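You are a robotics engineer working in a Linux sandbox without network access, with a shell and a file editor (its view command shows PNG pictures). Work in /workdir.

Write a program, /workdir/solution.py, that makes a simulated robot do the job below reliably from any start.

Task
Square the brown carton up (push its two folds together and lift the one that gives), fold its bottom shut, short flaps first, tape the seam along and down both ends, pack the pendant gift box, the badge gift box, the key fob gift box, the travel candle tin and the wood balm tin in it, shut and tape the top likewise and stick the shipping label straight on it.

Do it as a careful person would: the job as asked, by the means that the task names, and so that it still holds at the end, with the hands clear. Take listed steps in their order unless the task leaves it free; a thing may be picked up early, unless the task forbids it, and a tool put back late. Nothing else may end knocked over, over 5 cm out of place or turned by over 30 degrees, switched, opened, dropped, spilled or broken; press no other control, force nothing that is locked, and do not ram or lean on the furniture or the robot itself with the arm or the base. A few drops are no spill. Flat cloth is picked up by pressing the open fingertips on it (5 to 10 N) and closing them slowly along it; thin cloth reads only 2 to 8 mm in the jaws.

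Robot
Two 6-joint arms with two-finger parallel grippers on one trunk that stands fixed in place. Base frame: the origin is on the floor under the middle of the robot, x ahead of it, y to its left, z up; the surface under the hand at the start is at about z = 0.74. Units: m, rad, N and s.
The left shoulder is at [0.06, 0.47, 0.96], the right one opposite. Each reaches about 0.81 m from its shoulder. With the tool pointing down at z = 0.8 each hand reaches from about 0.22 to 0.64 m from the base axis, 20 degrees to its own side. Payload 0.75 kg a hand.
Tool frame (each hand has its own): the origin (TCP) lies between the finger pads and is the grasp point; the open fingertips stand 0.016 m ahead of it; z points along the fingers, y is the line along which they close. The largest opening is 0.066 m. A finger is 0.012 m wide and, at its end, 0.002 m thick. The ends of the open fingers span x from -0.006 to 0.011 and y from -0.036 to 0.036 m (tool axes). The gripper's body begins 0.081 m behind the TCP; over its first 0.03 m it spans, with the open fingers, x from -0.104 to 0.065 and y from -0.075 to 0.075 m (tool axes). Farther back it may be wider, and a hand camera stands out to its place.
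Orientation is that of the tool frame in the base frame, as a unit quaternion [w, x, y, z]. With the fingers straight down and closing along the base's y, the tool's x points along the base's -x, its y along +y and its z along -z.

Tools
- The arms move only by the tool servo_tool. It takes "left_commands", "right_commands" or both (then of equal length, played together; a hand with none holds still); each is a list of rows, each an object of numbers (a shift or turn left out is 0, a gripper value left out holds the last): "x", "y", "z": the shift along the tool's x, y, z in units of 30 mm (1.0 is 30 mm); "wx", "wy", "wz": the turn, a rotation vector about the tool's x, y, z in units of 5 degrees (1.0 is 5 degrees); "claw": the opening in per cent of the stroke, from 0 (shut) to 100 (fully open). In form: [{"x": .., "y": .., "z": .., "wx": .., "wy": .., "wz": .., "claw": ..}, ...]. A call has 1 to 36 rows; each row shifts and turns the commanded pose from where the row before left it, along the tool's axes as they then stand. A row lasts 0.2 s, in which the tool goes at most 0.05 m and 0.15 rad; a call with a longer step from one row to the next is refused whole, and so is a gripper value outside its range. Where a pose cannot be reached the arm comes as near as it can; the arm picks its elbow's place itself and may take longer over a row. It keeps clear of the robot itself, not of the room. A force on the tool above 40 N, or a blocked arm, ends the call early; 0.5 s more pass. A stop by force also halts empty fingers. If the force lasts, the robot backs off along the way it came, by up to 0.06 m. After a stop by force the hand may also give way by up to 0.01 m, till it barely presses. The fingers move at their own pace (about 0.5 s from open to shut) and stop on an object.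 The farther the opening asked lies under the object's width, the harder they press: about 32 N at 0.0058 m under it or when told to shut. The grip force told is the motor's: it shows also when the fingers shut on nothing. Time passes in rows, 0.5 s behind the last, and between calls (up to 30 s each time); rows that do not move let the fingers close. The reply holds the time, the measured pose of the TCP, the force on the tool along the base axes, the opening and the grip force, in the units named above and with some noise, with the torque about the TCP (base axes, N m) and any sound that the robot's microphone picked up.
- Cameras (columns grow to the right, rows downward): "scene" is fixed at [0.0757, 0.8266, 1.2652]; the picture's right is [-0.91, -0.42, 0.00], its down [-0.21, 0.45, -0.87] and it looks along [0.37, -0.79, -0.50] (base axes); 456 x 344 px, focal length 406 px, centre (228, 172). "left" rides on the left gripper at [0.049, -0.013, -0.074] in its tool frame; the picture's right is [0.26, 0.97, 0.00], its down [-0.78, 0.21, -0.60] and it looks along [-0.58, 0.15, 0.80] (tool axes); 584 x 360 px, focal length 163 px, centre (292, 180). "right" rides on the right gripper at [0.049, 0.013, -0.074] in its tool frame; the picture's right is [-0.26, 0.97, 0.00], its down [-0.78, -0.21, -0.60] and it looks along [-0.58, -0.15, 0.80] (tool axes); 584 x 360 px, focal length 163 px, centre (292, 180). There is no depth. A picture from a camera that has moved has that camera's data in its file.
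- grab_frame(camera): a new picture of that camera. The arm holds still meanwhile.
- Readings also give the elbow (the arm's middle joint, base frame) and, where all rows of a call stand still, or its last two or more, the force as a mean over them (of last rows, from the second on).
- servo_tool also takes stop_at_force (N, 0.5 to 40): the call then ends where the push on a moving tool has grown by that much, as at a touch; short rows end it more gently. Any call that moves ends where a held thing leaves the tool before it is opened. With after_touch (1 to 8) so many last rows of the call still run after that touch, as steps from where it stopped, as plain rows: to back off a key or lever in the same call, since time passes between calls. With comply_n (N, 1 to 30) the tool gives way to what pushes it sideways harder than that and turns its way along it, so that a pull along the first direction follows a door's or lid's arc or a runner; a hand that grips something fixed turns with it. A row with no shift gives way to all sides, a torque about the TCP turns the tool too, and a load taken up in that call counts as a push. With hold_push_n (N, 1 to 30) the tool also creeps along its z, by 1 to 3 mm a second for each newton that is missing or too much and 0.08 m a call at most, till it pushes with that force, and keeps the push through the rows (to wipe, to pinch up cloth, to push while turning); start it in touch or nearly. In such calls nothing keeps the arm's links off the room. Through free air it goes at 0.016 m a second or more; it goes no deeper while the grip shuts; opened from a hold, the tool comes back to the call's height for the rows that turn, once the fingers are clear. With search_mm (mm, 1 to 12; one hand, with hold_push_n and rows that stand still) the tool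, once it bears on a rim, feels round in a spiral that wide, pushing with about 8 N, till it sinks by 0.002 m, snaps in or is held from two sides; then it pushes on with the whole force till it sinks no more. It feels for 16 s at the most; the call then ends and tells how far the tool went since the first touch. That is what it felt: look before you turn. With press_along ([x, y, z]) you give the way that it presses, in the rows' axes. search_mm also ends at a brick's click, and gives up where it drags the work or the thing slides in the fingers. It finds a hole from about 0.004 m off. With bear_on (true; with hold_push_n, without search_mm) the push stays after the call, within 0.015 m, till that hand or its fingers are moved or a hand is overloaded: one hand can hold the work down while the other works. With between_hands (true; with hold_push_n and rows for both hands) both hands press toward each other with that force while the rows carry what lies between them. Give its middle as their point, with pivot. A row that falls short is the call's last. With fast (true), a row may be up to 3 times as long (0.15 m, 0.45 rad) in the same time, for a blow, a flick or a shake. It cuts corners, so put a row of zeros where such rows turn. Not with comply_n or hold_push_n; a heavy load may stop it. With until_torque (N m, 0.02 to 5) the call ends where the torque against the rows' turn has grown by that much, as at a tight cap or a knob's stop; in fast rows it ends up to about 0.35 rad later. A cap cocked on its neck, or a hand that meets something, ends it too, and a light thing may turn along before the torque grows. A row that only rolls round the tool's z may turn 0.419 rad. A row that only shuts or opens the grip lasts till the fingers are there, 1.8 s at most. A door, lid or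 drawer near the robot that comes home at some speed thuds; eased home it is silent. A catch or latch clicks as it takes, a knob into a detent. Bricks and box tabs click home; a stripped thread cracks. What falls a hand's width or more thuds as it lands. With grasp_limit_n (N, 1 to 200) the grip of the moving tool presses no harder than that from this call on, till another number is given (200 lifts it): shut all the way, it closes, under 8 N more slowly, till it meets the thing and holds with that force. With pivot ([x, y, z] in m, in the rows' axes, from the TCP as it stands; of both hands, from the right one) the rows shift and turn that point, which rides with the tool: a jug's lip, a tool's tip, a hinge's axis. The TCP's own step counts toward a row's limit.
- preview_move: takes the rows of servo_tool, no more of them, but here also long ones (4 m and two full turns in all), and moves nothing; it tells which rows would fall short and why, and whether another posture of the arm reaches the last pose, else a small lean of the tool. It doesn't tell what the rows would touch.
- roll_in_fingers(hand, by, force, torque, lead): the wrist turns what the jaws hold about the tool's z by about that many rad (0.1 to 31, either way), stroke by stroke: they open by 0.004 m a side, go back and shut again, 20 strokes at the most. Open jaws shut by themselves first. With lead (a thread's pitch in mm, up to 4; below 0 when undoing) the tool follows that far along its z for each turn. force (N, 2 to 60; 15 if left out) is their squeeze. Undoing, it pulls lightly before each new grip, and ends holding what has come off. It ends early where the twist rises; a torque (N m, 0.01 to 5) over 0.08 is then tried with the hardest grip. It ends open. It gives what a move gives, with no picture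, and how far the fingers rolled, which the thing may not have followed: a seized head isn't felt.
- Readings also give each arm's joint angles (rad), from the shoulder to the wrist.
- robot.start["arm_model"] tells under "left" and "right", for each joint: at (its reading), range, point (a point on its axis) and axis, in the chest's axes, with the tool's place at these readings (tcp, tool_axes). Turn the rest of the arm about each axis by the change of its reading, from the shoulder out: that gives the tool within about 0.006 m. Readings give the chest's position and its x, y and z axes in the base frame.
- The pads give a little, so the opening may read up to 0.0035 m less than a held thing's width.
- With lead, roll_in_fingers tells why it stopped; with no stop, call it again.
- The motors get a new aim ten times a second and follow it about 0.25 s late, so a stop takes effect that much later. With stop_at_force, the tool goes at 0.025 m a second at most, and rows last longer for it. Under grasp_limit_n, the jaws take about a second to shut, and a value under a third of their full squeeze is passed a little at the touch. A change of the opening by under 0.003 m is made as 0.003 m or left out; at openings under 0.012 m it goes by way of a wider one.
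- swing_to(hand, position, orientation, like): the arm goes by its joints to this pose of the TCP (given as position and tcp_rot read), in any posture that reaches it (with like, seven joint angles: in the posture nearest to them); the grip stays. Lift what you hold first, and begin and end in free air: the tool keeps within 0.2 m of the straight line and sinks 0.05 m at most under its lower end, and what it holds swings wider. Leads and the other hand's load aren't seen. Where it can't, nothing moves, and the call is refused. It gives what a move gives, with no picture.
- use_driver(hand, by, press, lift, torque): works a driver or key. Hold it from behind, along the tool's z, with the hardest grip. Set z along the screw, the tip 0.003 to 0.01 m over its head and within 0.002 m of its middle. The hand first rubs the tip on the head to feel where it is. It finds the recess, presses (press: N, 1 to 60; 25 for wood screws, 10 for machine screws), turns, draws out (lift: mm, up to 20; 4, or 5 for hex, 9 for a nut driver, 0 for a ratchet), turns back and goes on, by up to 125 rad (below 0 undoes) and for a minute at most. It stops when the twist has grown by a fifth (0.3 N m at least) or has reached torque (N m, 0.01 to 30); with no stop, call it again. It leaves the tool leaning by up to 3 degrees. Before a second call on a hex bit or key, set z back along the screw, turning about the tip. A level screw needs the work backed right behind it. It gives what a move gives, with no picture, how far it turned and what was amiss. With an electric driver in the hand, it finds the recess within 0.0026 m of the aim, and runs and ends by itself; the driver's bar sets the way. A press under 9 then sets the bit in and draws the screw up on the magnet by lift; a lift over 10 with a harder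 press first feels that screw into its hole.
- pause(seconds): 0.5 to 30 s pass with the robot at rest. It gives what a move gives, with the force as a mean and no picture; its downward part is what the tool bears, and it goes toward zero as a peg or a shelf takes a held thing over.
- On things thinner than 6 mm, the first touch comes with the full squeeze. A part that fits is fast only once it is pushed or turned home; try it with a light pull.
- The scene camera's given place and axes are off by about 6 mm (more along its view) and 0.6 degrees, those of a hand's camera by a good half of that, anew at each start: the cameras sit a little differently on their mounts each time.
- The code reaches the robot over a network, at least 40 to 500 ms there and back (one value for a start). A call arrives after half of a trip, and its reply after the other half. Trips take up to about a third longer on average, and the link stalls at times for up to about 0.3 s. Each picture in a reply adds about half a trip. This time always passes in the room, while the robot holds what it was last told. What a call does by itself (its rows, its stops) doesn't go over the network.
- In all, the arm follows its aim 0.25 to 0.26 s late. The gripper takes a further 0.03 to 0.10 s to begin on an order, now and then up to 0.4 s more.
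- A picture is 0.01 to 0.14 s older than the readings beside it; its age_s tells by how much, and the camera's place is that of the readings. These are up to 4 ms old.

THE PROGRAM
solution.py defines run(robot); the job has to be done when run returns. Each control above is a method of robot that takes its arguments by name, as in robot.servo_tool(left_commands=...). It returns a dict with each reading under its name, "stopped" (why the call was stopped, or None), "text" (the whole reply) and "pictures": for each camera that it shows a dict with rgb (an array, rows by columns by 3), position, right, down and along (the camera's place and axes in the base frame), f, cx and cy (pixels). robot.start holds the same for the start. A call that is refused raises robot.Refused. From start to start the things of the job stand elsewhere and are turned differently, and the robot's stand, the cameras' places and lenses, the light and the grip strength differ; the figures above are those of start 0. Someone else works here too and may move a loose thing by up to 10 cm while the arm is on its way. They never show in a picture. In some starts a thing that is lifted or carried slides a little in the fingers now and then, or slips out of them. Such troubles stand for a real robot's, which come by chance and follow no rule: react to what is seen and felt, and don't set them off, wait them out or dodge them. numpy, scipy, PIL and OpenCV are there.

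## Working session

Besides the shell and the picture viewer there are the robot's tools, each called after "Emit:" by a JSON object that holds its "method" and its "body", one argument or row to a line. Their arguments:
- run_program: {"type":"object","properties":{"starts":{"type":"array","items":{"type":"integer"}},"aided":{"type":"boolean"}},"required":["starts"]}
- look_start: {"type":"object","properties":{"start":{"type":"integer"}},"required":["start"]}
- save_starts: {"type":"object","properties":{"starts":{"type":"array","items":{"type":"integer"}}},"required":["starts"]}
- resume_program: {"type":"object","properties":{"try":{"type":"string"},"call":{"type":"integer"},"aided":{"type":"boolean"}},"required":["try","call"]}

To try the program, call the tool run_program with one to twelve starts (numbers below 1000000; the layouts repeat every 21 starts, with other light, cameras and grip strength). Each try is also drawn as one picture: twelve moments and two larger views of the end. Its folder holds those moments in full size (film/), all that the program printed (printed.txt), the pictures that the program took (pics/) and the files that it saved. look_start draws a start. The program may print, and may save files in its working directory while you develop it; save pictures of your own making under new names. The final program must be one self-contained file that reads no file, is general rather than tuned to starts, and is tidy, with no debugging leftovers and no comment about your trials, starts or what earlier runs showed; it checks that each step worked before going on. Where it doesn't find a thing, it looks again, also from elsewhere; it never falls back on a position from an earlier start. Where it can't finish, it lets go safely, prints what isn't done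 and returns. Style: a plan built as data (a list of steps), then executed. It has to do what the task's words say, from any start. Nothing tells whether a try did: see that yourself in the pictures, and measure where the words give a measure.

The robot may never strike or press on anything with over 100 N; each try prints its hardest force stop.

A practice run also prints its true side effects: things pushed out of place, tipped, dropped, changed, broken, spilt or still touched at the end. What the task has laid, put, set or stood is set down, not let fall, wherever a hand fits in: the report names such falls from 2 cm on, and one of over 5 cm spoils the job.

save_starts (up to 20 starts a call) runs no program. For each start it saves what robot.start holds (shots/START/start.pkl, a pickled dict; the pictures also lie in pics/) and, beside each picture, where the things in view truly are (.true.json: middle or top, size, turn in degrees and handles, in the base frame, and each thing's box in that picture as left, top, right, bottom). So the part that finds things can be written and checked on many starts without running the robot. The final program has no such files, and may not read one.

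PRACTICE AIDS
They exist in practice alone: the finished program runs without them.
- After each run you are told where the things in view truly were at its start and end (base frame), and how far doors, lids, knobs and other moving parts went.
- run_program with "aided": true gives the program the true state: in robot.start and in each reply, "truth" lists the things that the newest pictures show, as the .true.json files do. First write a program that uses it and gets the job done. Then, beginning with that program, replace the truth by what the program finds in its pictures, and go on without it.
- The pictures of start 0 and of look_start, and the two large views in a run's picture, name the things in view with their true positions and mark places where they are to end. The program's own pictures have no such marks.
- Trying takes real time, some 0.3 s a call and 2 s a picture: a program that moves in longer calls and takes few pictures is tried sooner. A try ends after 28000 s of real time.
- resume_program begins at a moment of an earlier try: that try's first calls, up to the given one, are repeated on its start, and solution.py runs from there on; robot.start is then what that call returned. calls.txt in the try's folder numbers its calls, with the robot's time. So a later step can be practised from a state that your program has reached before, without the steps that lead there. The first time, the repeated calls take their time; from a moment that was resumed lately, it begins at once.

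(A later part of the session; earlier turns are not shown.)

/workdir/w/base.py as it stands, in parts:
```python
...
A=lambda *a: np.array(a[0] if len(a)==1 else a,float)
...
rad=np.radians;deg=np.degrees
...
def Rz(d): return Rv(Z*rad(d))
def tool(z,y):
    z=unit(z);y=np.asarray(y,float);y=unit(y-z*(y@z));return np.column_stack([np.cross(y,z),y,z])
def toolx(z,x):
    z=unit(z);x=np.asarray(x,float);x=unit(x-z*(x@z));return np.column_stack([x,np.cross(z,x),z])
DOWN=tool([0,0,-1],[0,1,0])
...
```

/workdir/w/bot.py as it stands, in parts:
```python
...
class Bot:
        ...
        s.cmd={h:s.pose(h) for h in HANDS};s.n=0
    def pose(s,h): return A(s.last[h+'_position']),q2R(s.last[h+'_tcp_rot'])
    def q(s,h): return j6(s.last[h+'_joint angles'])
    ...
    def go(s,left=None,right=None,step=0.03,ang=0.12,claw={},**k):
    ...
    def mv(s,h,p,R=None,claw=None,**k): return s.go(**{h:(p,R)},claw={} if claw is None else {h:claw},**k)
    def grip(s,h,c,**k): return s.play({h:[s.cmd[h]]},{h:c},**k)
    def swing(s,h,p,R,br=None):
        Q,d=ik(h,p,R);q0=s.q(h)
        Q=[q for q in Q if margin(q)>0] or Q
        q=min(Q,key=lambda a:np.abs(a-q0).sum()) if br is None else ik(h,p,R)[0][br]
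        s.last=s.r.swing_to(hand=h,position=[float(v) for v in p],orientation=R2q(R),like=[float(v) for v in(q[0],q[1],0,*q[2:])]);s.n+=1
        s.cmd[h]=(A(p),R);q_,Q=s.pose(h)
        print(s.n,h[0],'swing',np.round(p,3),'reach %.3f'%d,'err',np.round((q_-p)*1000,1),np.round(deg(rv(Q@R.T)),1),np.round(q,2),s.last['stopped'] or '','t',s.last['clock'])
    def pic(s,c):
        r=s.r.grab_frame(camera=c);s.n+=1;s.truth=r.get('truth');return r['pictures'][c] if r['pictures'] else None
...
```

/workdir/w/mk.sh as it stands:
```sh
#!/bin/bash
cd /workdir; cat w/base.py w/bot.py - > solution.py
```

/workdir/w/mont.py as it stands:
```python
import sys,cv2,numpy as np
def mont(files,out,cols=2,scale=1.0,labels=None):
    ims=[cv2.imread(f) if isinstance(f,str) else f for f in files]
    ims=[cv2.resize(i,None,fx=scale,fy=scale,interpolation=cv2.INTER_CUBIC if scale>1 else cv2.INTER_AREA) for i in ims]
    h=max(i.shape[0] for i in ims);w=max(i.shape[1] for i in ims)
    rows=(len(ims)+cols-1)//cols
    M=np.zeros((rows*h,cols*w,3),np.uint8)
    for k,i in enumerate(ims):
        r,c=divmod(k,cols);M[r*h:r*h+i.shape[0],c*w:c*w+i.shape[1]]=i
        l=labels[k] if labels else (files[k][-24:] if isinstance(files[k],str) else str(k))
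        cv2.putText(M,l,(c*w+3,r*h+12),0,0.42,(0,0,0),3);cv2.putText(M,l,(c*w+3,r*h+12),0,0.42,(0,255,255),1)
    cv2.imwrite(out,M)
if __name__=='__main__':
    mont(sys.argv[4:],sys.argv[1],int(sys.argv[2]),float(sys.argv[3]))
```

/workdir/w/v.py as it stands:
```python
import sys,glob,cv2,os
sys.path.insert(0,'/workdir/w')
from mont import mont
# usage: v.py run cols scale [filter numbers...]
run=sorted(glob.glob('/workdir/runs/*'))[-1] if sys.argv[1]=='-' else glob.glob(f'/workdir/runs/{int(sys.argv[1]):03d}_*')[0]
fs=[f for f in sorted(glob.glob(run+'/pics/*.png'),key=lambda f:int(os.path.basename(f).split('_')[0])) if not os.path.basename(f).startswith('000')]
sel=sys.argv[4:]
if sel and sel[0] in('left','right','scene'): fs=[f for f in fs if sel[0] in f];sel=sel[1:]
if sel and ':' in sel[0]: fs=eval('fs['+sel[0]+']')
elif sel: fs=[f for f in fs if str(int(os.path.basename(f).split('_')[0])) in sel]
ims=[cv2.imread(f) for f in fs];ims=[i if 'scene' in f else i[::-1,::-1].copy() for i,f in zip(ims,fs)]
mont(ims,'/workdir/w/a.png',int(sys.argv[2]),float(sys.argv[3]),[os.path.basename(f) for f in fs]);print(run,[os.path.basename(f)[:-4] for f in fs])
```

View /workdir/w/a.png

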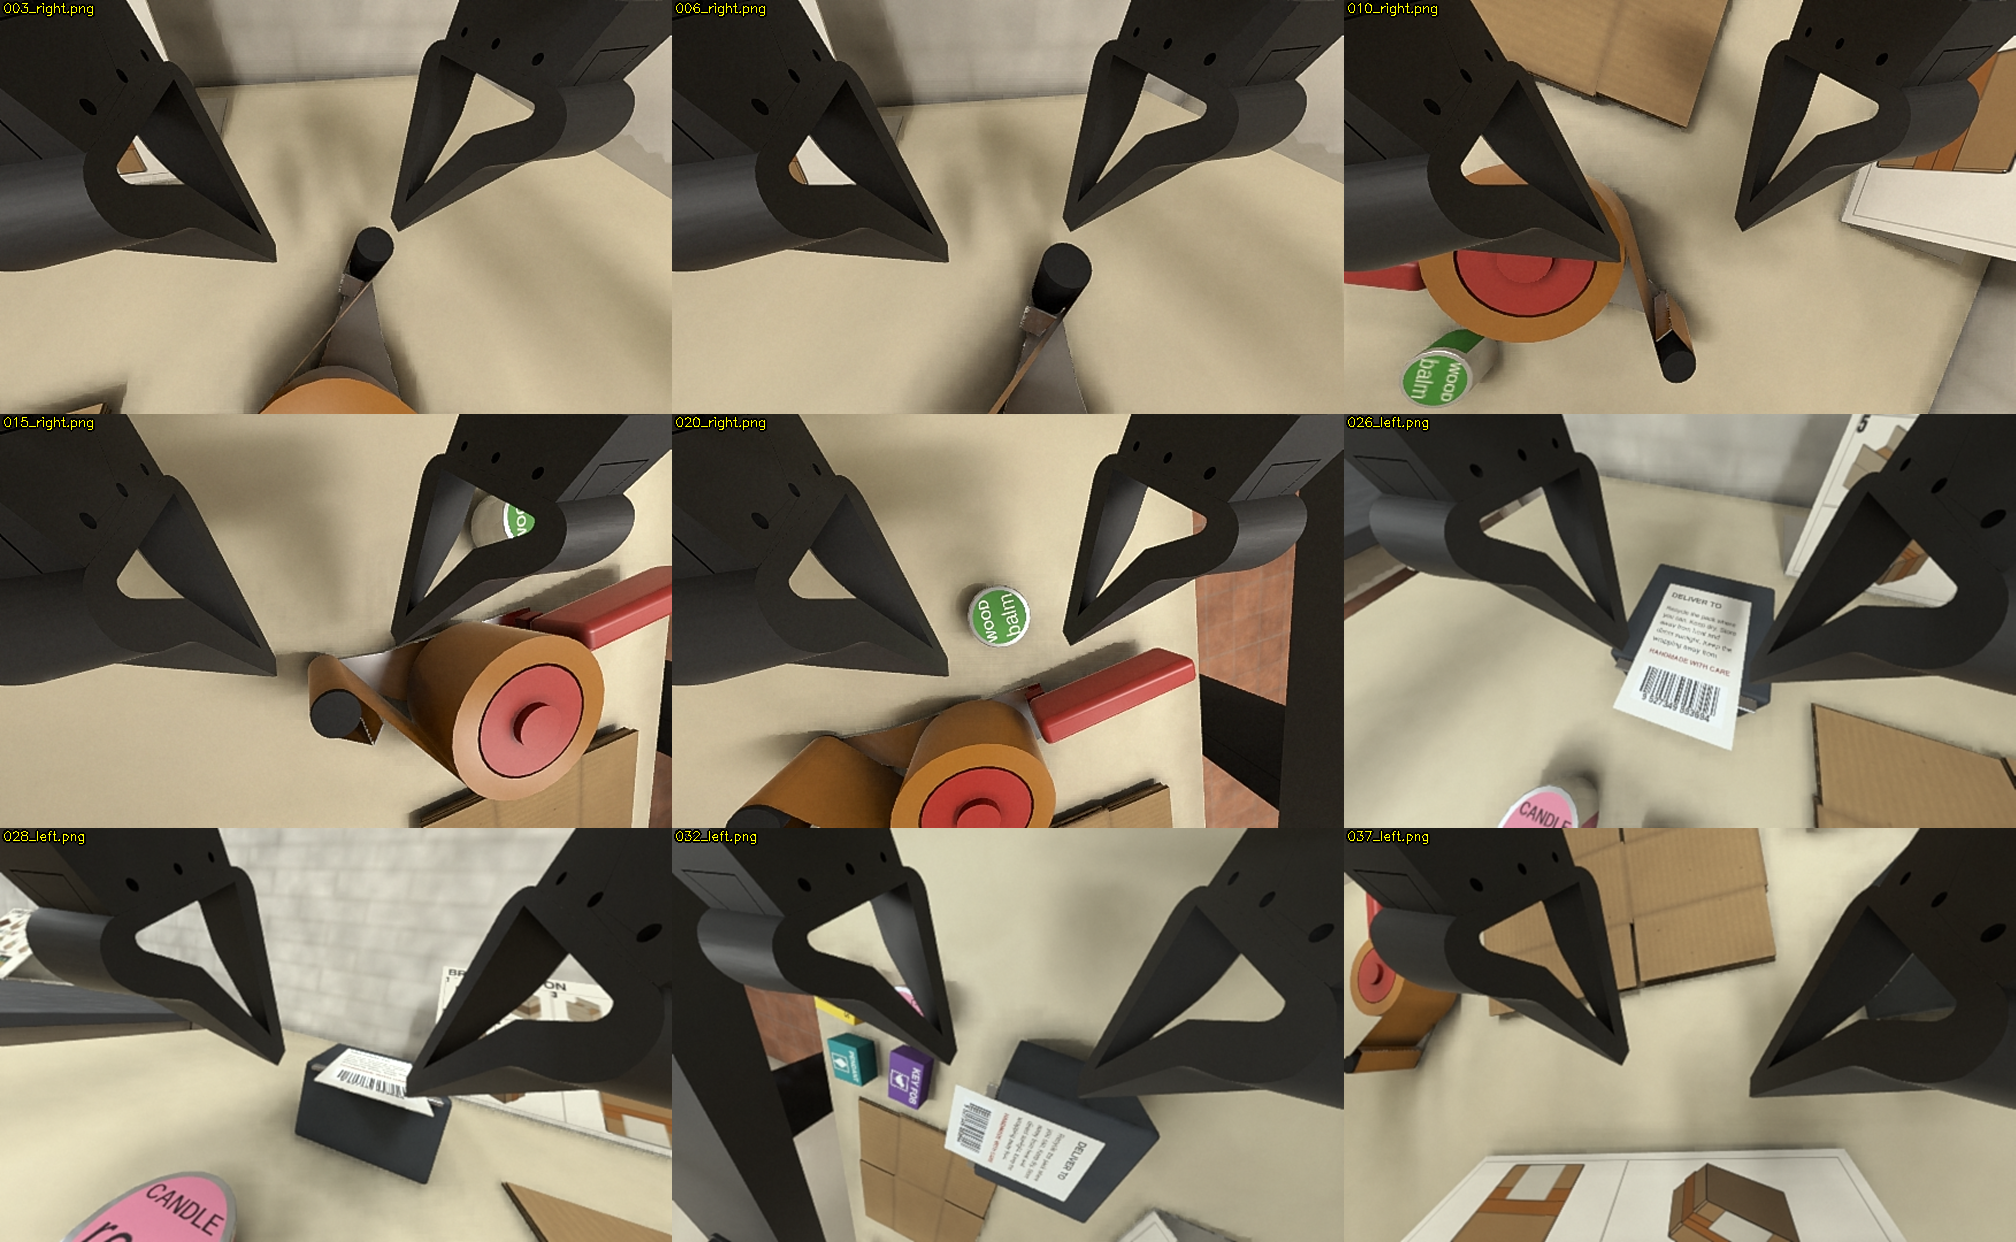

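```bash
cd /workdir; python3 - <<'E'
import cv2,sys;sys.path.insert(0,'w')
from mont import mont
P='runs/005_start4/pics/'
L=lambda n:cv2.imread(P+n+'.png')[::-1,::-1]
mont([L('015_right')[190:320,250:400].copy(),L('010_right')[220:350,220:370].copy(),L('006_right')[200:330,260:410].copy(),L('037_left')[120:250,0:150].copy()],'w/a.png',2,4.5)
E
```

```text
(no output)
```

View /workdir/w/a.png

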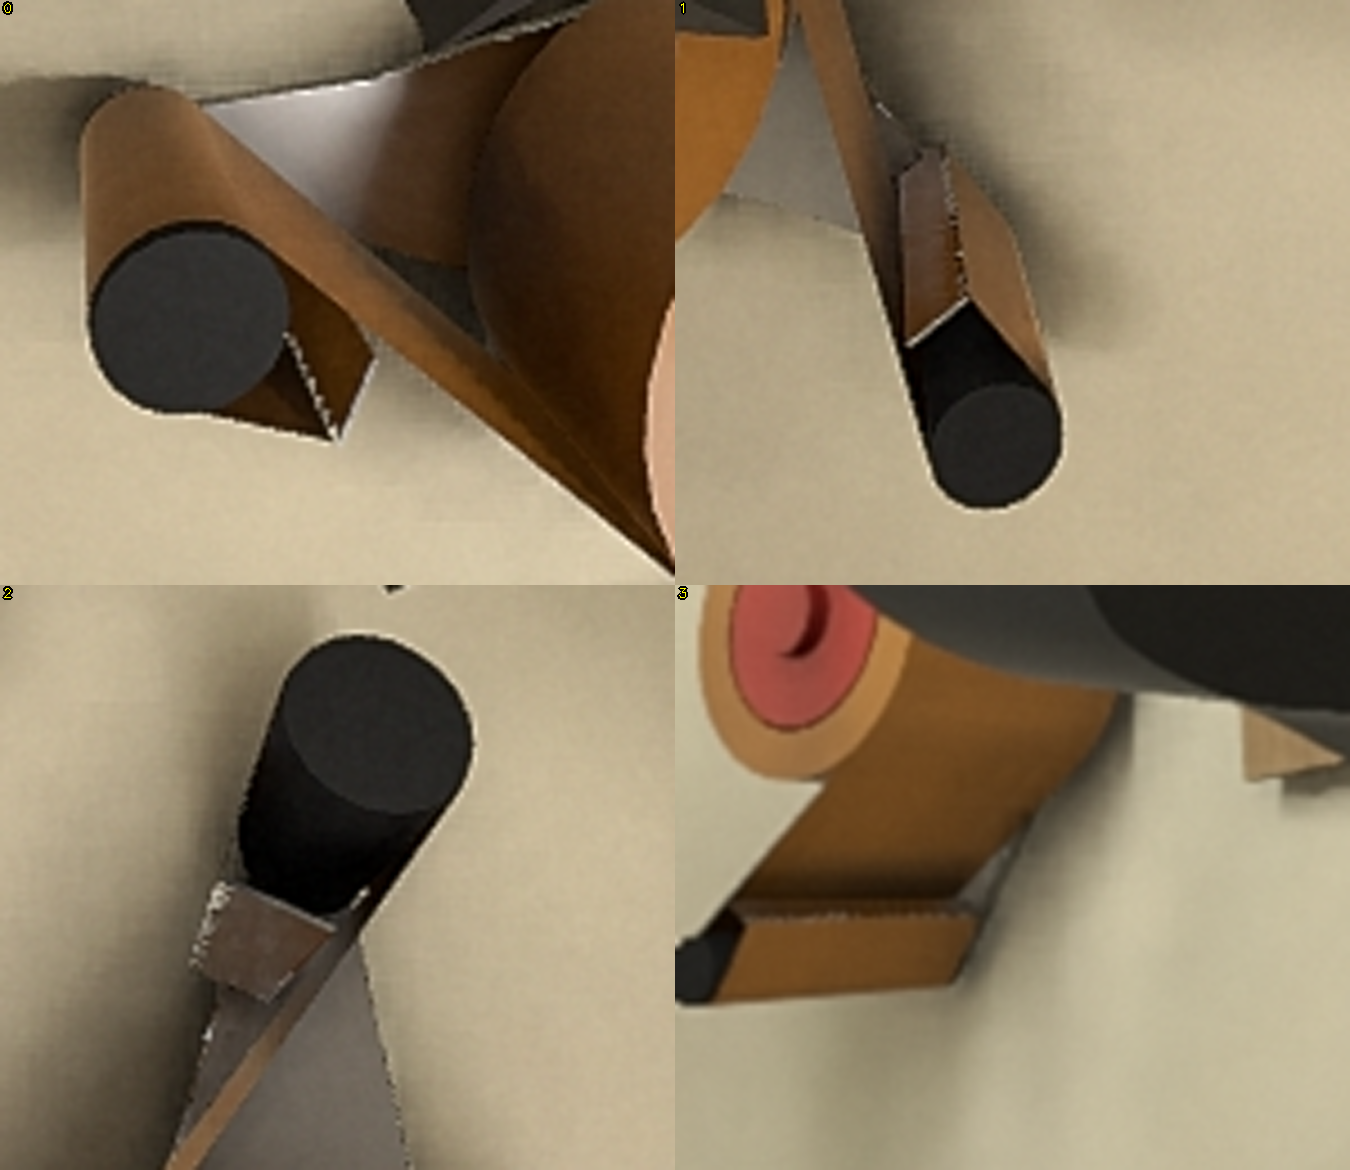

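```bash
cd /workdir; cat > w/rect.py <<'E'
import cv2,json,numpy as np
def load(f):
    c=json.load(open(f+'.json'));c={k:np.array(v) if isinstance(v,list) else v for k,v in c.items()};c['bgr']=cv2.imread(f+'.png');return c
def proj(c,P):
    d=np.asarray(P)-c['position'];z=d@c['along'];return np.stack([c['cx']+c['f']*(d@c['right'])/z,c['cy']+c['f']*(d@c['down'])/z],-1)
def top(c,z,x0,x1,y0,y1,res=0.0005,grid=0.02):
    xs=np.arange(x1,x0,-res);ys=np.arange(y1,y0,-res);Yg,Xg=np.meshgrid(ys,xs)
    uv=proj(c,np.stack([Xg,Yg,np.full_like(Xg,z)],-1)).astype(np.float32)-0.5
    im=cv2.remap(c['bgr'],uv[...,0],uv[...,1],cv2.INTER_CUBIC)
    for x in np.arange(np.ceil(x0/grid)*grid,x1,grid):
        r=int((x1-x)/res);im[r,::4]=(255,0,0);cv2.putText(im,'%.2f'%x,(0,r),0,0.35,(0,0,255),1)
    for y in np.arange(np.ceil(y0/grid)*grid,y1,grid):
        r=int((y1-y)/res);im[::4,min(r,im.shape[1]-1)]=(255,0,0);cv2.putText(im,'%.2f'%y,(r-20,10),0,0.3,(0,0,255),1)
    return im
E
python3 - <<'E'
import sys;sys.path.insert(0,'/workdir/w')
from rect import *
from mont import mont
ims=[top(load('/workdir/runs/'+f),z,0.26,0.66,-0.36,-0.18) for f,z in(('004_start4/pics/002_right',0.795),('004_start4/pics/004_right',0.795),('004_start4/pics/007_right',0.795),('004_start4/pics/009_right',0.785),('004_start4/pics/002_right',0.742))]
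mont(ims,'/workdir/w/a.png',5,1)
E
```

```text
Traceback (most recent call last):
  File "<stdin>", line 4, in <module>
  File "/workdir/w/rect.py", line 11, in top
    r=int((x1-x)/res);im[r,::4]=(255,0,0);cv2.putText(im,'%.2f'%x,(0,r),0,0.35,(0,0,255),1)
                      ~~^^^^^^^
IndexError: index 800 is out of bounds for axis 0 with size 800
```

View /workdir/w/a.png

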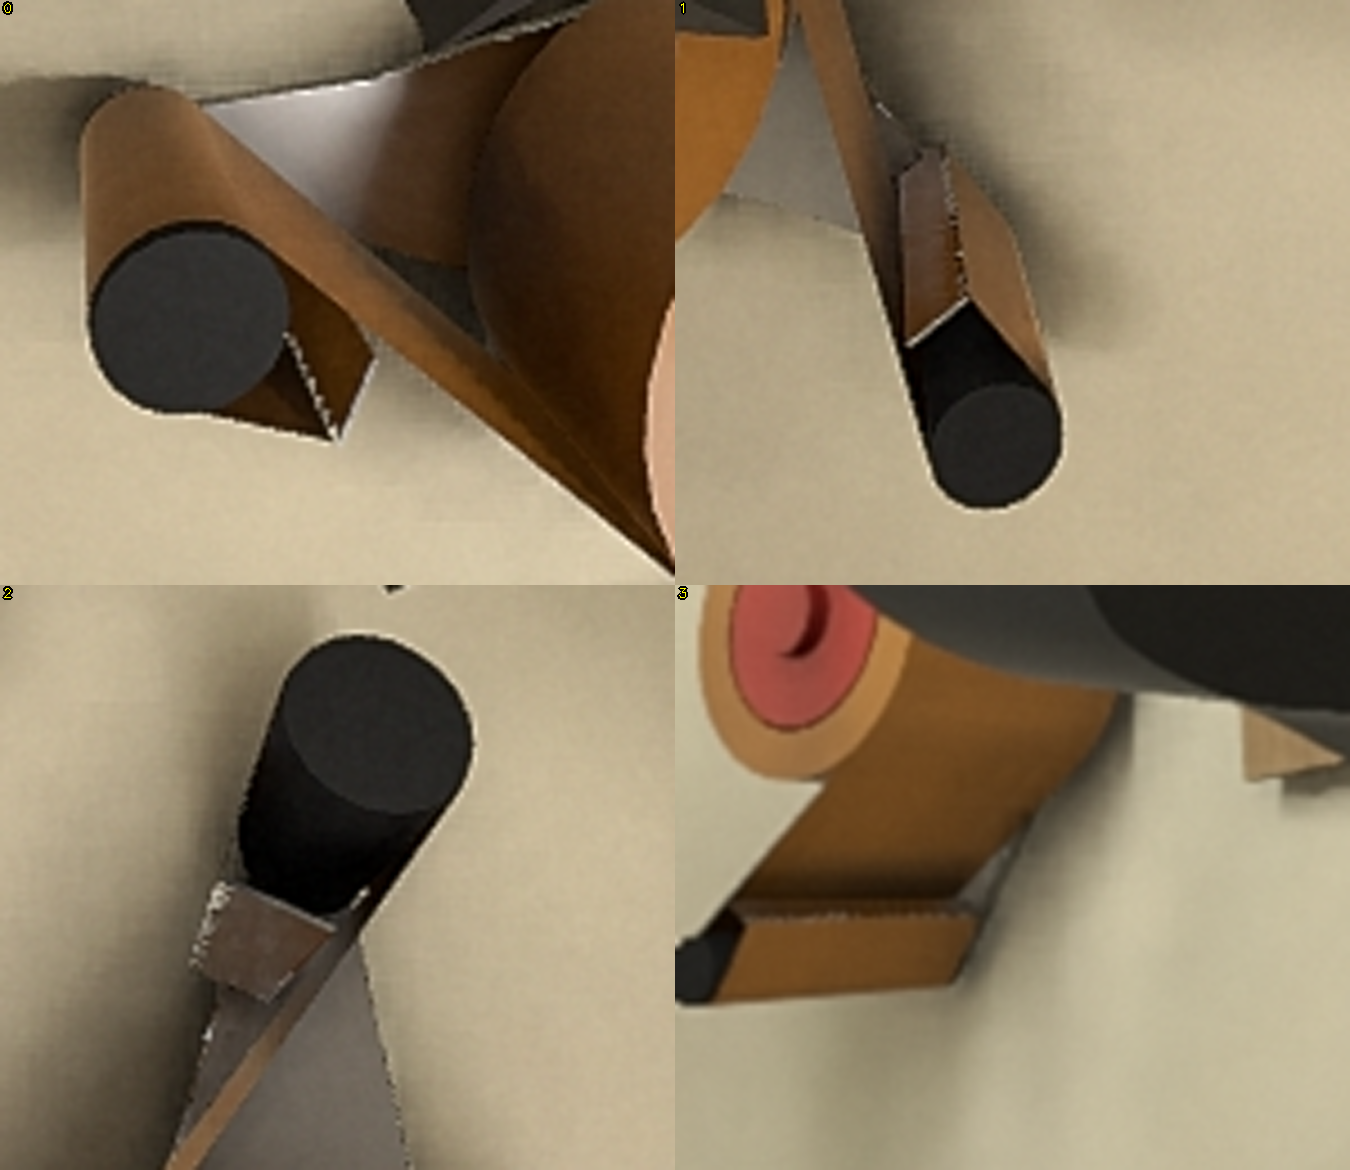

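```bash
cd /workdir; sed -i 's/im\[r,::4\]/im[min(r,im.shape[0]-1),::4]/' w/rect.py; python3 - <<'E'
import sys;sys.path.insert(0,'/workdir/w')
from rect import *
from mont import mont
ims=[top(load('/workdir/runs/'+f),z,0.26,0.66,-0.36,-0.18) for f,z in(('004_start4/pics/002_right',0.795),('004_start4/pics/004_right',0.795),('004_start4/pics/007_right',0.795),('004_start4/pics/009_right',0.785))]
mont(ims,'/workdir/w/a.png',4,1)
E
```

```text
(no output)
```

View /workdir/w/a.png

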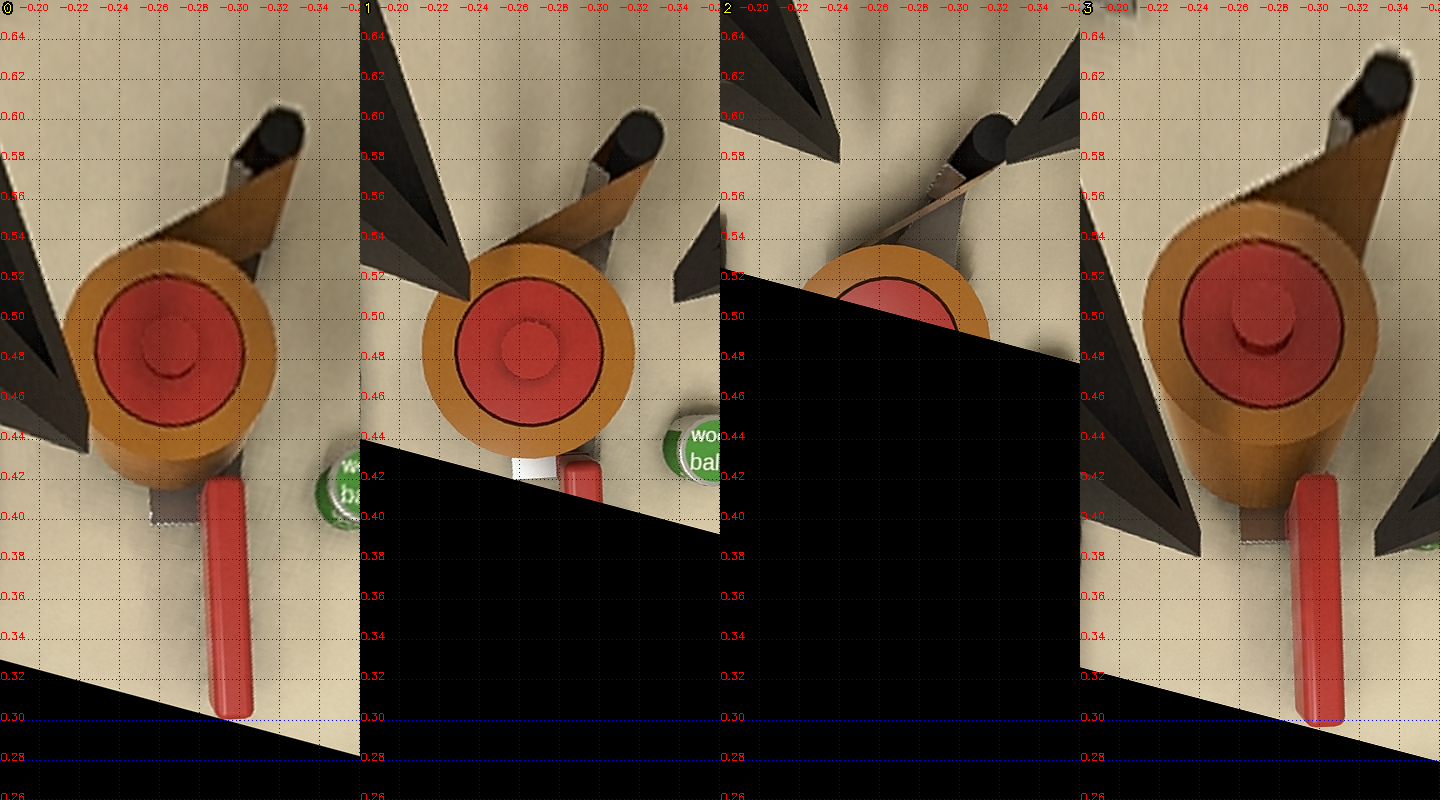

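```bash
cd /workdir; w/mk.sh <<'E'
def run(robot):
    b=Bot(robot)
    R=toolx([0.1,-1,0.05],-Z)
    b.mv('left',[0.36,0.30,0.98],None)
    b.swing('left',A(0.36,0.17,0.98),R)
    b.mv('right',[0.36,-0.08,0.84],DOWN);b.pic('left');print(b.pose('right'))
    b.mv('right',[0.36,-0.08,0.84],Rz(90)@DOWN);b.pic('left');print(b.pose('right'))
    b.grip('right',0);b.pic('left');b.pic('right')
    b.mv('right',[0.36,-0.08,0.84],Rz(0)@DOWN);
    b.mv('right',[0.36,-0.08,0.84],Rz(-90)@DOWN);b.pic('left');print(b.pose('right'))
    b.pic('scene')
E
```

```text
(no output)
```

Emit:
{"method": "run_program", "body": {
  "starts": [14],
  "aided": true
}}

```text
start 14: the program ran to its end; ended at 25 s after 13 calls; force stops 0; side effects: none; picture: runs/006_start14/film.png
truly, at the start (base frame, m): brown carton middle [0.425, 0.105, 0.742], turned -90.0 degrees; pendant gift box middle [0.31, 0.295, 0.753], turned -86.0 degrees; brown carton inside top [0.38, 0.105, 0.818], turned -90.0 degrees; badge gift box middle [0.315, 0.39, 0.756], turned -96.0 degrees; key fob gift box middle [0.395, 0.3, 0.751], turned -93.0 degrees; travel candle tin middle [0.405, 0.4, 0.759], turned -90.0 degrees; wood balm tin middle [0.435, -0.39, 0.752], turned -90.0 degrees; shipping label middle [0.54, 0.34, 0.815], turned -90.0 degrees; brown carton back bottom flap middle [0.336, -0.045, 0.751], turned to 0.0 degrees (shut 90.0, open 0.0); brown carton right bottom flap middle [0.34, -0.08, 0.744], turned to -0.0 degrees (shut 90.0, open 0.0); brown carton front bottom flap middle [0.336, 0.105, 0.742], turned to 0.0 degrees (shut 90.0, open 0.0); brown carton back wall middle [0.425, -0.045, 0.751], turned to 178.0 degrees (shut 90.0, open 0.0); brown carton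 left bottom flap middle [0.34, 0.14, 0.748], turned to 0.0 degrees (shut 90.0, open 0.0); brown carton left wall middle [0.425, 0.14, 0.748], turned to 2.0 degrees (shut 90.0, open 0.0); brown carton back top flap middle [0.514, -0.045, 0.751], turned to 0.0 degrees (shut 90.0, open 0.0); label feeder middle [0.566, 0.34, 0.777], turned -90.0 degrees
truly, at the end (base frame, m): pendant gift box middle [0.31, 0.295, 0.753], turned -86.0 degrees; brown carton inside top [0.38, 0.105, 0.818], turned -90.0 degrees; badge gift box middle [0.315, 0.39, 0.756], turned -96.0 degrees; key fob gift box middle [0.395, 0.3, 0.751], turned -93.0 degrees; travel candle tin middle [0.405, 0.4, 0.759], turned -90.0 degrees; wood balm tin middle [0.435, -0.39, 0.752], turned -90.0 degrees; shipping label middle [0.54, 0.34, 0.815], turned -90.0 degrees; brown carton back bottom flap middle [0.336, -0.045, 0.751], turned to 0.0 degrees (shut 90.0, open 0.0); brown carton right bottom flap middle [0.34, -0.08, 0.744], turned to -0.0 degrees (shut 90.0, open 0.0); brown carton back wall middle [0.425, -0.045, 0.751], turned to 178.0 degrees (shut 90.0, open 0.0); brown carton back top flap middle [0.514, -0.045, 0.751], turned to 0.0 degrees (shut 90.0, open 0.0); brown carton front bottom flap middle [0.336, 0.105, 0.742], turned to 0.0 degrees (shut 90.0, open 0.0); brown carton left bottom flap middle [0.34, 0.14, 0.748], turned to 0.0 degrees (shut 90.0, open 0.0); brown carton left wall middle [0.425, 0.14, 0.748], turned to 2.0 degrees (shut 90.0, open 0.0); red tape gun middle [0.449, -0.283, 0.769], turned 5.0 degrees; brown carton left top flap middle [0.51, 0.14, 0.748], turned to 0.0 degrees (shut 90.0, open 0.0)
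truly, parts that move: brown carton back bottom flap turns from 90 (shut) to 0 (open) degrees: 0 at the start, 0 to 0 on the way, 0 at the end; brown carton right bottom flap turns from 90 (shut) to 0 (open) degrees: -0 at the start, -0 to -0 on the way, -0 at the end; brown carton front bottom flap turns from 90 (shut) to 0 (open) degrees: 0 at the start, 0 to 0 on the way, 0 at the end; brown carton back wall turns from 90 (shut) to 0 (open) degrees: 178 at the start, 178 to 178 on the way, 178 at the end; brown carton left bottom flap turns from 90 (shut) to 0 (open) degrees: 0 at the start, 0 to 0 on the way, 0 at the end; brown carton left wall turns from 90 (shut) to 0 (open) degrees: 2 at the start, 2 to 2 on the way, 2 at the end; brown carton back top flap turns from 90 (shut) to 0 (open) degrees: 0 at the start, 0 to 0 on the way, 0 at the end; brown carton left top flap turns from 90 (shut) to 0 (open) degrees: 0 at the start, 0 to 0 on the way, 0 at the end
1 l goal [0.36 0.3  0.98] err [-2.8  3.  -0.1] [-0.1  0.3 -0.1] F [-5.3  2.1 -1.1] gap 0.066  t 1.4
2 l swing [0.36 0.17 0.98] reach 0.298 err [ 0.1 -1.4 -2.1] [ 0.5  0.2 -0. ] [ 0.35  0.3   2.31 -1.16 -1.39  0.48]  t 5.5
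3 r goal [ 0.36 -0.08  0.84] err [0.9 2.3 5. ] [ 0.5 -0.1 -0.5] F [0.9 1.7 2.4] gap 0.066  t 7.8
(array([ 0.3609, -0.0777,  0.845 ]), array([[-0.999966  ,  0.00799174,  0.00203193],
       [ 0.00800774,  0.999936  ,  0.00799174],
       [-0.00196794,  0.00800774, -0.999966  ]]))
5 r goal [ 0.36 -0.08  0.84] err [0.3 1.6 2.8] [ 0.6 -0.  -0.2] F [1.3 0.2 0.9] gap 0.066  t 12.1
(array([ 0.3603, -0.0784,  0.8428]), array([[-0.00282876, -0.999996  ,  0.000016  ],
       [-0.99993198,  0.00282876,  0.01131503],
       [-0.01131503,  0.000016  , -0.99993598]]))
7 r goal [ 0.36 -0.08  0.84] err [0.2 1.5 2.6] [ 0.6 -0.  -0.2] F [0.8 1.2 0. ] gap 0.0  t 14.3
10 r goal [ 0.36 -0.08  0.84] err [0.3 0.8 2.2] [ 0.3 -0.1  0.1] F [-1.7 -2.9  0.9] gap 0.0  t 19.4
11 r goal [ 0.36 -0.08  0.84] err [-0.3  1.2  2. ] [0.5 0.2 0.3] F [-1.8 -1.2  0.6] gap 0.0  t 23.2
(array([ 0.3597, -0.0788,  0.842 ]), array([[-0.00564555,  0.99997999, -0.00285278],
       [ 0.99994799,  0.00566955,  0.00847832],
       [ 0.00849433, -0.00280477, -0.99995999]]))
```

```bash
cd /workdir; python3 w/v.py - 3 1.1
```

```text
/workdir/runs/006_start14 ['005_left', '008_left', '010_left', '011_right', '015_left', '016_scene']
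```

View /workdir/w/a.png

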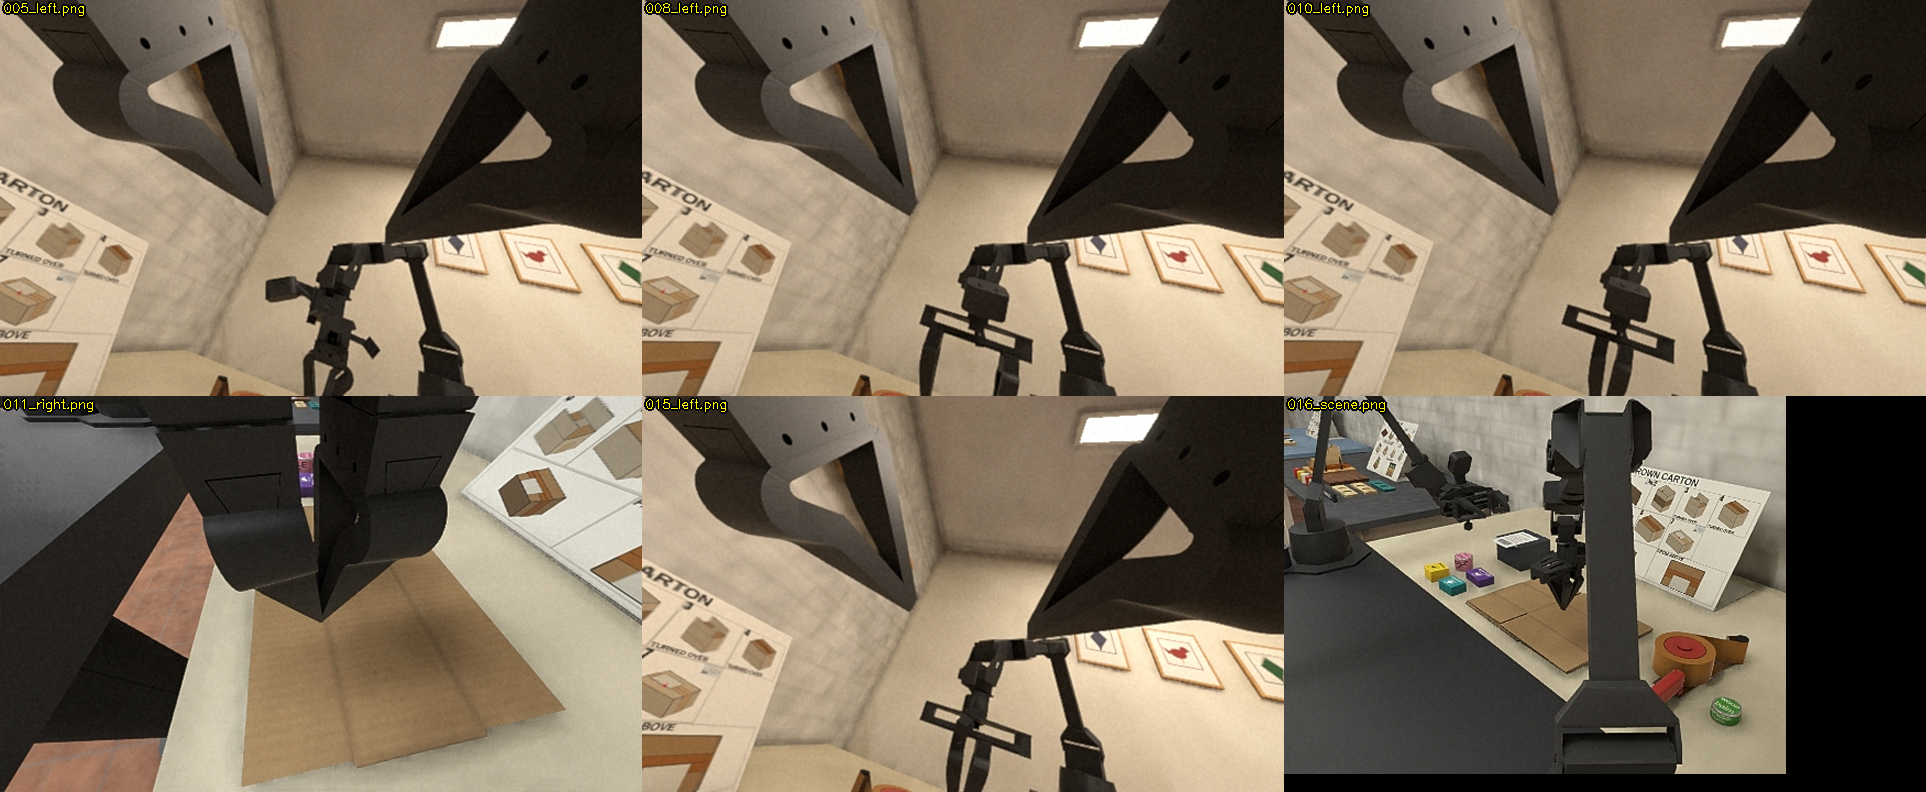

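```bash
cd /workdir; w/mk.sh <<'E'
def run(robot):
    b=Bot(robot)
    R=toolx([0.0,-1,-0.45],-Z)
    b.mv('left',[0.33,0.30,0.98],None)
    b.swing('left',A(0.33,0.13,0.99),R)
    P=[0.33,-0.05,0.86];out=[]
    for a,c in((0,0),(90,100),(90,0)):
        b.mv('right',P,Rz(a)@DOWN,claw=c);out.append((b.pic('left'),b.pose('right')))
    pickle.dump(out,open('g.pkl','wb'))
E
cat > w/g.py <<'E'
import sys,glob;sys.path.insert(0,'/workdir/w')
from base import *
from rect import proj
from mont import mont
out=pickle.load(open(sorted(glob.glob('/workdir/runs/*/g.pkl'))[-1],'rb'));ims=[]
for k,(c,(p,R)) in enumerate(out):
    res=0.0004;us=np.arange(-.13,.11,res);zs=np.arange(-.22,.04,res);U,W=np.meshgrid(us,zs)
    P=p+U[...,None]*R[:,0 if k==0 else 1]+W[...,None]*R[:,2]
    uv=proj(c,P).astype(np.float32)-.5;im=cv2.remap((255*(c['rgb'][...,::-1]/255.)**.55).astype(np.uint8),uv[...,0],uv[...,1],cv2.INTER_CUBIC)
    for u in np.arange(-.12,.11,.02):
        i=int((u+.13)/res);im[::4,i]=(255,0,0);cv2.putText(im,'%d'%round(u*1000),(i-12,25),0,.4,(0,0,255),1)
    for z in np.arange(-.2,.03,.02):
        i=int((z+.22)/res);im[i,::4]=(255,0,0);cv2.putText(im,'%d'%round(z*1000),(0,i),0,.4,(0,0,255),1)
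    ims.append(im)
mont(ims,'/workdir/w/a.png',3,1)
E
```

```text
(no output)
```

Emit:
{"method": "run_program", "body": {
  "starts": [14],
  "aided": true
}}

```text
start 14: the program ran to its end; ended at 14 s after 8 calls; force stops 0; side effects: none; picture: runs/007_start14/film.png
truly, at the start (base frame, m): brown carton middle [0.425, 0.105, 0.742], turned -90.0 degrees; pendant gift box middle [0.31, 0.295, 0.753], turned -86.0 degrees; brown carton inside top [0.38, 0.105, 0.818], turned -90.0 degrees; badge gift box middle [0.315, 0.39, 0.756], turned -96.0 degrees; key fob gift box middle [0.395, 0.3, 0.751], turned -93.0 degrees; travel candle tin middle [0.405, 0.4, 0.759], turned -90.0 degrees; wood balm tin middle [0.435, -0.39, 0.752], turned -90.0 degrees; shipping label middle [0.54, 0.34, 0.815], turned -90.0 degrees; brown carton back bottom flap middle [0.336, -0.045, 0.751], turned to 0.0 degrees (shut 90.0, open 0.0); brown carton right bottom flap middle [0.34, -0.08, 0.744], turned to -0.0 degrees (shut 90.0, open 0.0); brown carton front bottom flap middle [0.336, 0.105, 0.742], turned to 0.0 degrees (shut 90.0, open 0.0); brown carton back wall middle [0.425, -0.045, 0.751], turned to 178.0 degrees (shut 90.0, open 0.0); brown carton left bottom flap middle [0.34, 0.14, 0.748], turned to 0.0 degrees (shut 90.0, open 0.0); brown carton left wall middle [0.425, 0.14, 0.748], turned to 2.0 degrees (shut 90.0, open 0.0); brown carton back top flap middle [0.514, -0.045, 0.751], turned to 0.0 degrees (shut 90.0, open 0.0); label feeder middle [0.566, 0.34, 0.777], turned -90.0 degrees
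truly, at the end (base frame, m): pendant gift box middle [0.31, 0.295, 0.753], turned -86.0 degrees; brown carton inside top [0.38, 0.105, 0.818], turned -90.0 degrees; badge gift box middle [0.315, 0.39, 0.756], turned -96.0 degrees; key fob gift box middle [0.395, 0.3, 0.751], turned -93.0 degrees; travel candle tin middle [0.405, 0.4, 0.759], turned -90.0 degrees; wood balm tin middle [0.435, -0.39, 0.752], turned -90.0 degrees; shipping label middle [0.54, 0.34, 0.815], turned -90.0 degrees; brown carton back bottom flap middle [0.336, -0.045, 0.751], turned to 0.0 degrees (shut 90.0, open 0.0); brown carton right bottom flap middle [0.34, -0.08, 0.744], turned to -0.0 degrees (shut 90.0, open 0.0); brown carton back wall middle [0.425, -0.045, 0.751], turned to 178.0 degrees (shut 90.0, open 0.0); brown carton front bottom flap middle [0.336, 0.105, 0.742], turned to 0.0 degrees (shut 90.0, open 0.0); brown carton back top flap middle [0.514, -0.045, 0.751], turned to 0.0 degrees (shut 90.0, open 0.0); brown carton left bottom flap middle [0.34, 0.14, 0.748], turned to 0.0 degrees (shut 90.0, open 0.0); brown carton left wall middle [0.425, 0.14, 0.748], turned to 2.0 degrees (shut 90.0, open 0.0); brown carton front top flap middle [0.514, 0.105, 0.742], turned to 0.0 degrees (shut 90.0, open 0.0); brown carton left top flap middle [0.51, 0.14, 0.748], turned to 0.0 degrees (shut 90.0, open 0.0)
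truly, parts that move: brown carton back bottom flap turns from 90 (shut) to 0 (open) degrees: 0 at the start, 0 to 0 on the way, 0 at the end; brown carton right bottom flap turns from 90 (shut) to 0 (open) degrees: -0 at the start, -0 to -0 on the way, -0 at the end; brown carton front bottom flap turns from 90 (shut) to 0 (open) degrees: 0 at the start, 0 to 0 on the way, 0 at the end; brown carton back wall turns from 90 (shut) to 0 (open) degrees: 178 at the start, 178 to 178 on the way, 178 at the end; brown carton left bottom flap turns from 90 (shut) to 0 (open) degrees: 0 at the start, 0 to 0 on the way, 0 at the end; brown carton left wall turns from 90 (shut) to 0 (open) degrees: 2 at the start, 2 to 2 on the way, 2 at the end; brown carton back top flap turns from 90 (shut) to 0 (open) degrees: 0 at the start, 0 to 0 on the way, 0 at the end; brown carton left top flap turns from 90 (shut) to 0 (open) degrees: 0 at the start, 0 to 0 on the way, 0 at the end
1 l goal [0.33 0.3  0.98] err [-2.2  2.4 -0.1] [-0.1  0.3 -0.1] F [-4.9  2.1 -1.1] gap 0.066  t 1.1
2 l swing [0.33 0.13 0.99] reach 0.332 err [-0.7 -0.5 -2.3] [0.5 0.1 0. ] [ 0.53  0.05  2.18 -1.62 -0.91  1.04]  t 4.7
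3 r goal [ 0.33 -0.05  0.86] err [0.9 1.5 0.6] [-0.   0.1 -0. ] F [2.  4.  1.3] gap 0.0  t 6.4
5 r goal [ 0.33 -0.05  0.86] err [ 0.   0.4 -1.9] [ 0.   0.2 -0.5] F [1.9 1.6 0.1] gap 0.066  t 10.8
7 r goal [ 0.33 -0.05  0.86] err [-0.1  0.4 -1.8] [ 0.   0.2 -0.1] F [ 0.7  2.  -0.6] gap 0.0  t 13.2
```

```bash
cd /workdir; python3 w/g.py
```

```text
(no output)
```

View /workdir/w/a.png

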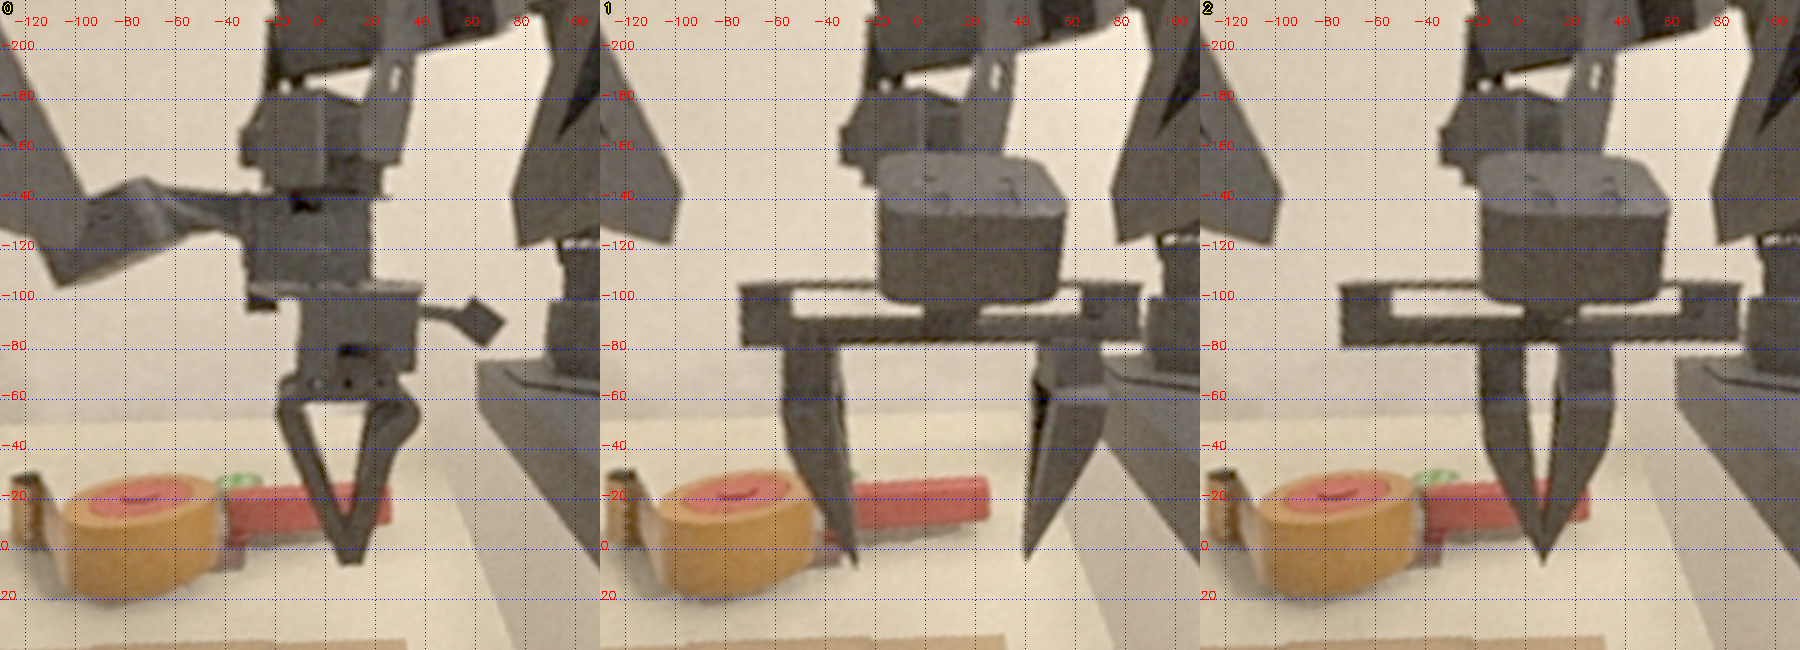

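```bash
cd /workdir; cat >> w/bot.py <<'E'
TIP=0.016;TABLE=0.74
def tip(p,R,y=0.0,x=0.0): return (A(p)-R@A(x,y,TIP),R)
def show(b,cams=('scene',),keys=('wall','flap')):
    T={}
    for c in cams:
        b.pic(c);T.update({t['name']:t for t in b.truth or []})
    b.T=T;o=[]
    for n,t in T.items():
        if n=='brown carton': o.insert(0,f"C {t['centre']} yaw {t['yaw']} tilt {t['tilt']}")
        elif 'now' in t: o.append(''.join(w[:2] for w in n.split()[2:4])+' %g'%t['now'])
        elif 'gun' in n and 'gun' in keys: o.append(f"gun {t['centre']} yaw {t['yaw']} tilt {t['tilt']} h {t.get('handles')}")
        elif 'tape' in n and 'gun' not in n: o.append(str(t))
    print('   >>',b.n,'; '.join(o))
E
w/mk.sh <<'E'
def run(robot):
    b=Bot(robot)
    x=0.425;yl=0.217;yr=-0.157
    RL=lambda t: toolx([0,-np.sin(rad(t)),-np.cos(rad(t))],-Y)
    RR=lambda t: tool([0,np.sin(rad(t)),-np.cos(rad(t))],Y)
    L=lambda y,z,t: tip([x,y,z],RL(t),x=0.006)
    R=lambda y,z,t: tip([x,y,z],RR(t),y=-0.033)
    b.go(left=L(yl+.02,.86,5),right=R(yr-.02,.86,28))
    b.go(left=L(yl+.02,.76,5),right=R(yr-.02,.76,28))
    show(b,('left','right'))
    b.go(left=L(yl+.02,.737,5),right=R(yr-.02,.737,28),step=.008)
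    b.go(left=L(yl-.005,.739,5),right=R(yr+.008,.741,28),step=.005)
    show(b,('scene',))
    def arc(th,s,t,bias=.008,r=.15): return L(yl-.005-s,.741,t),R(-.005-s-r*np.cos(rad(th))+bias,.741+r*np.sin(rad(th)),28+th*.1)
    P=[arc(th,0,5,r=.15-th*.0003) for th in(5,10,15,20,25,30)]
    b.go(left=[p[0] for p in P],right=[p[1] for p in P],step=.006)
    show(b,('scene','right','left'))
E
```

```text
(no output)
```

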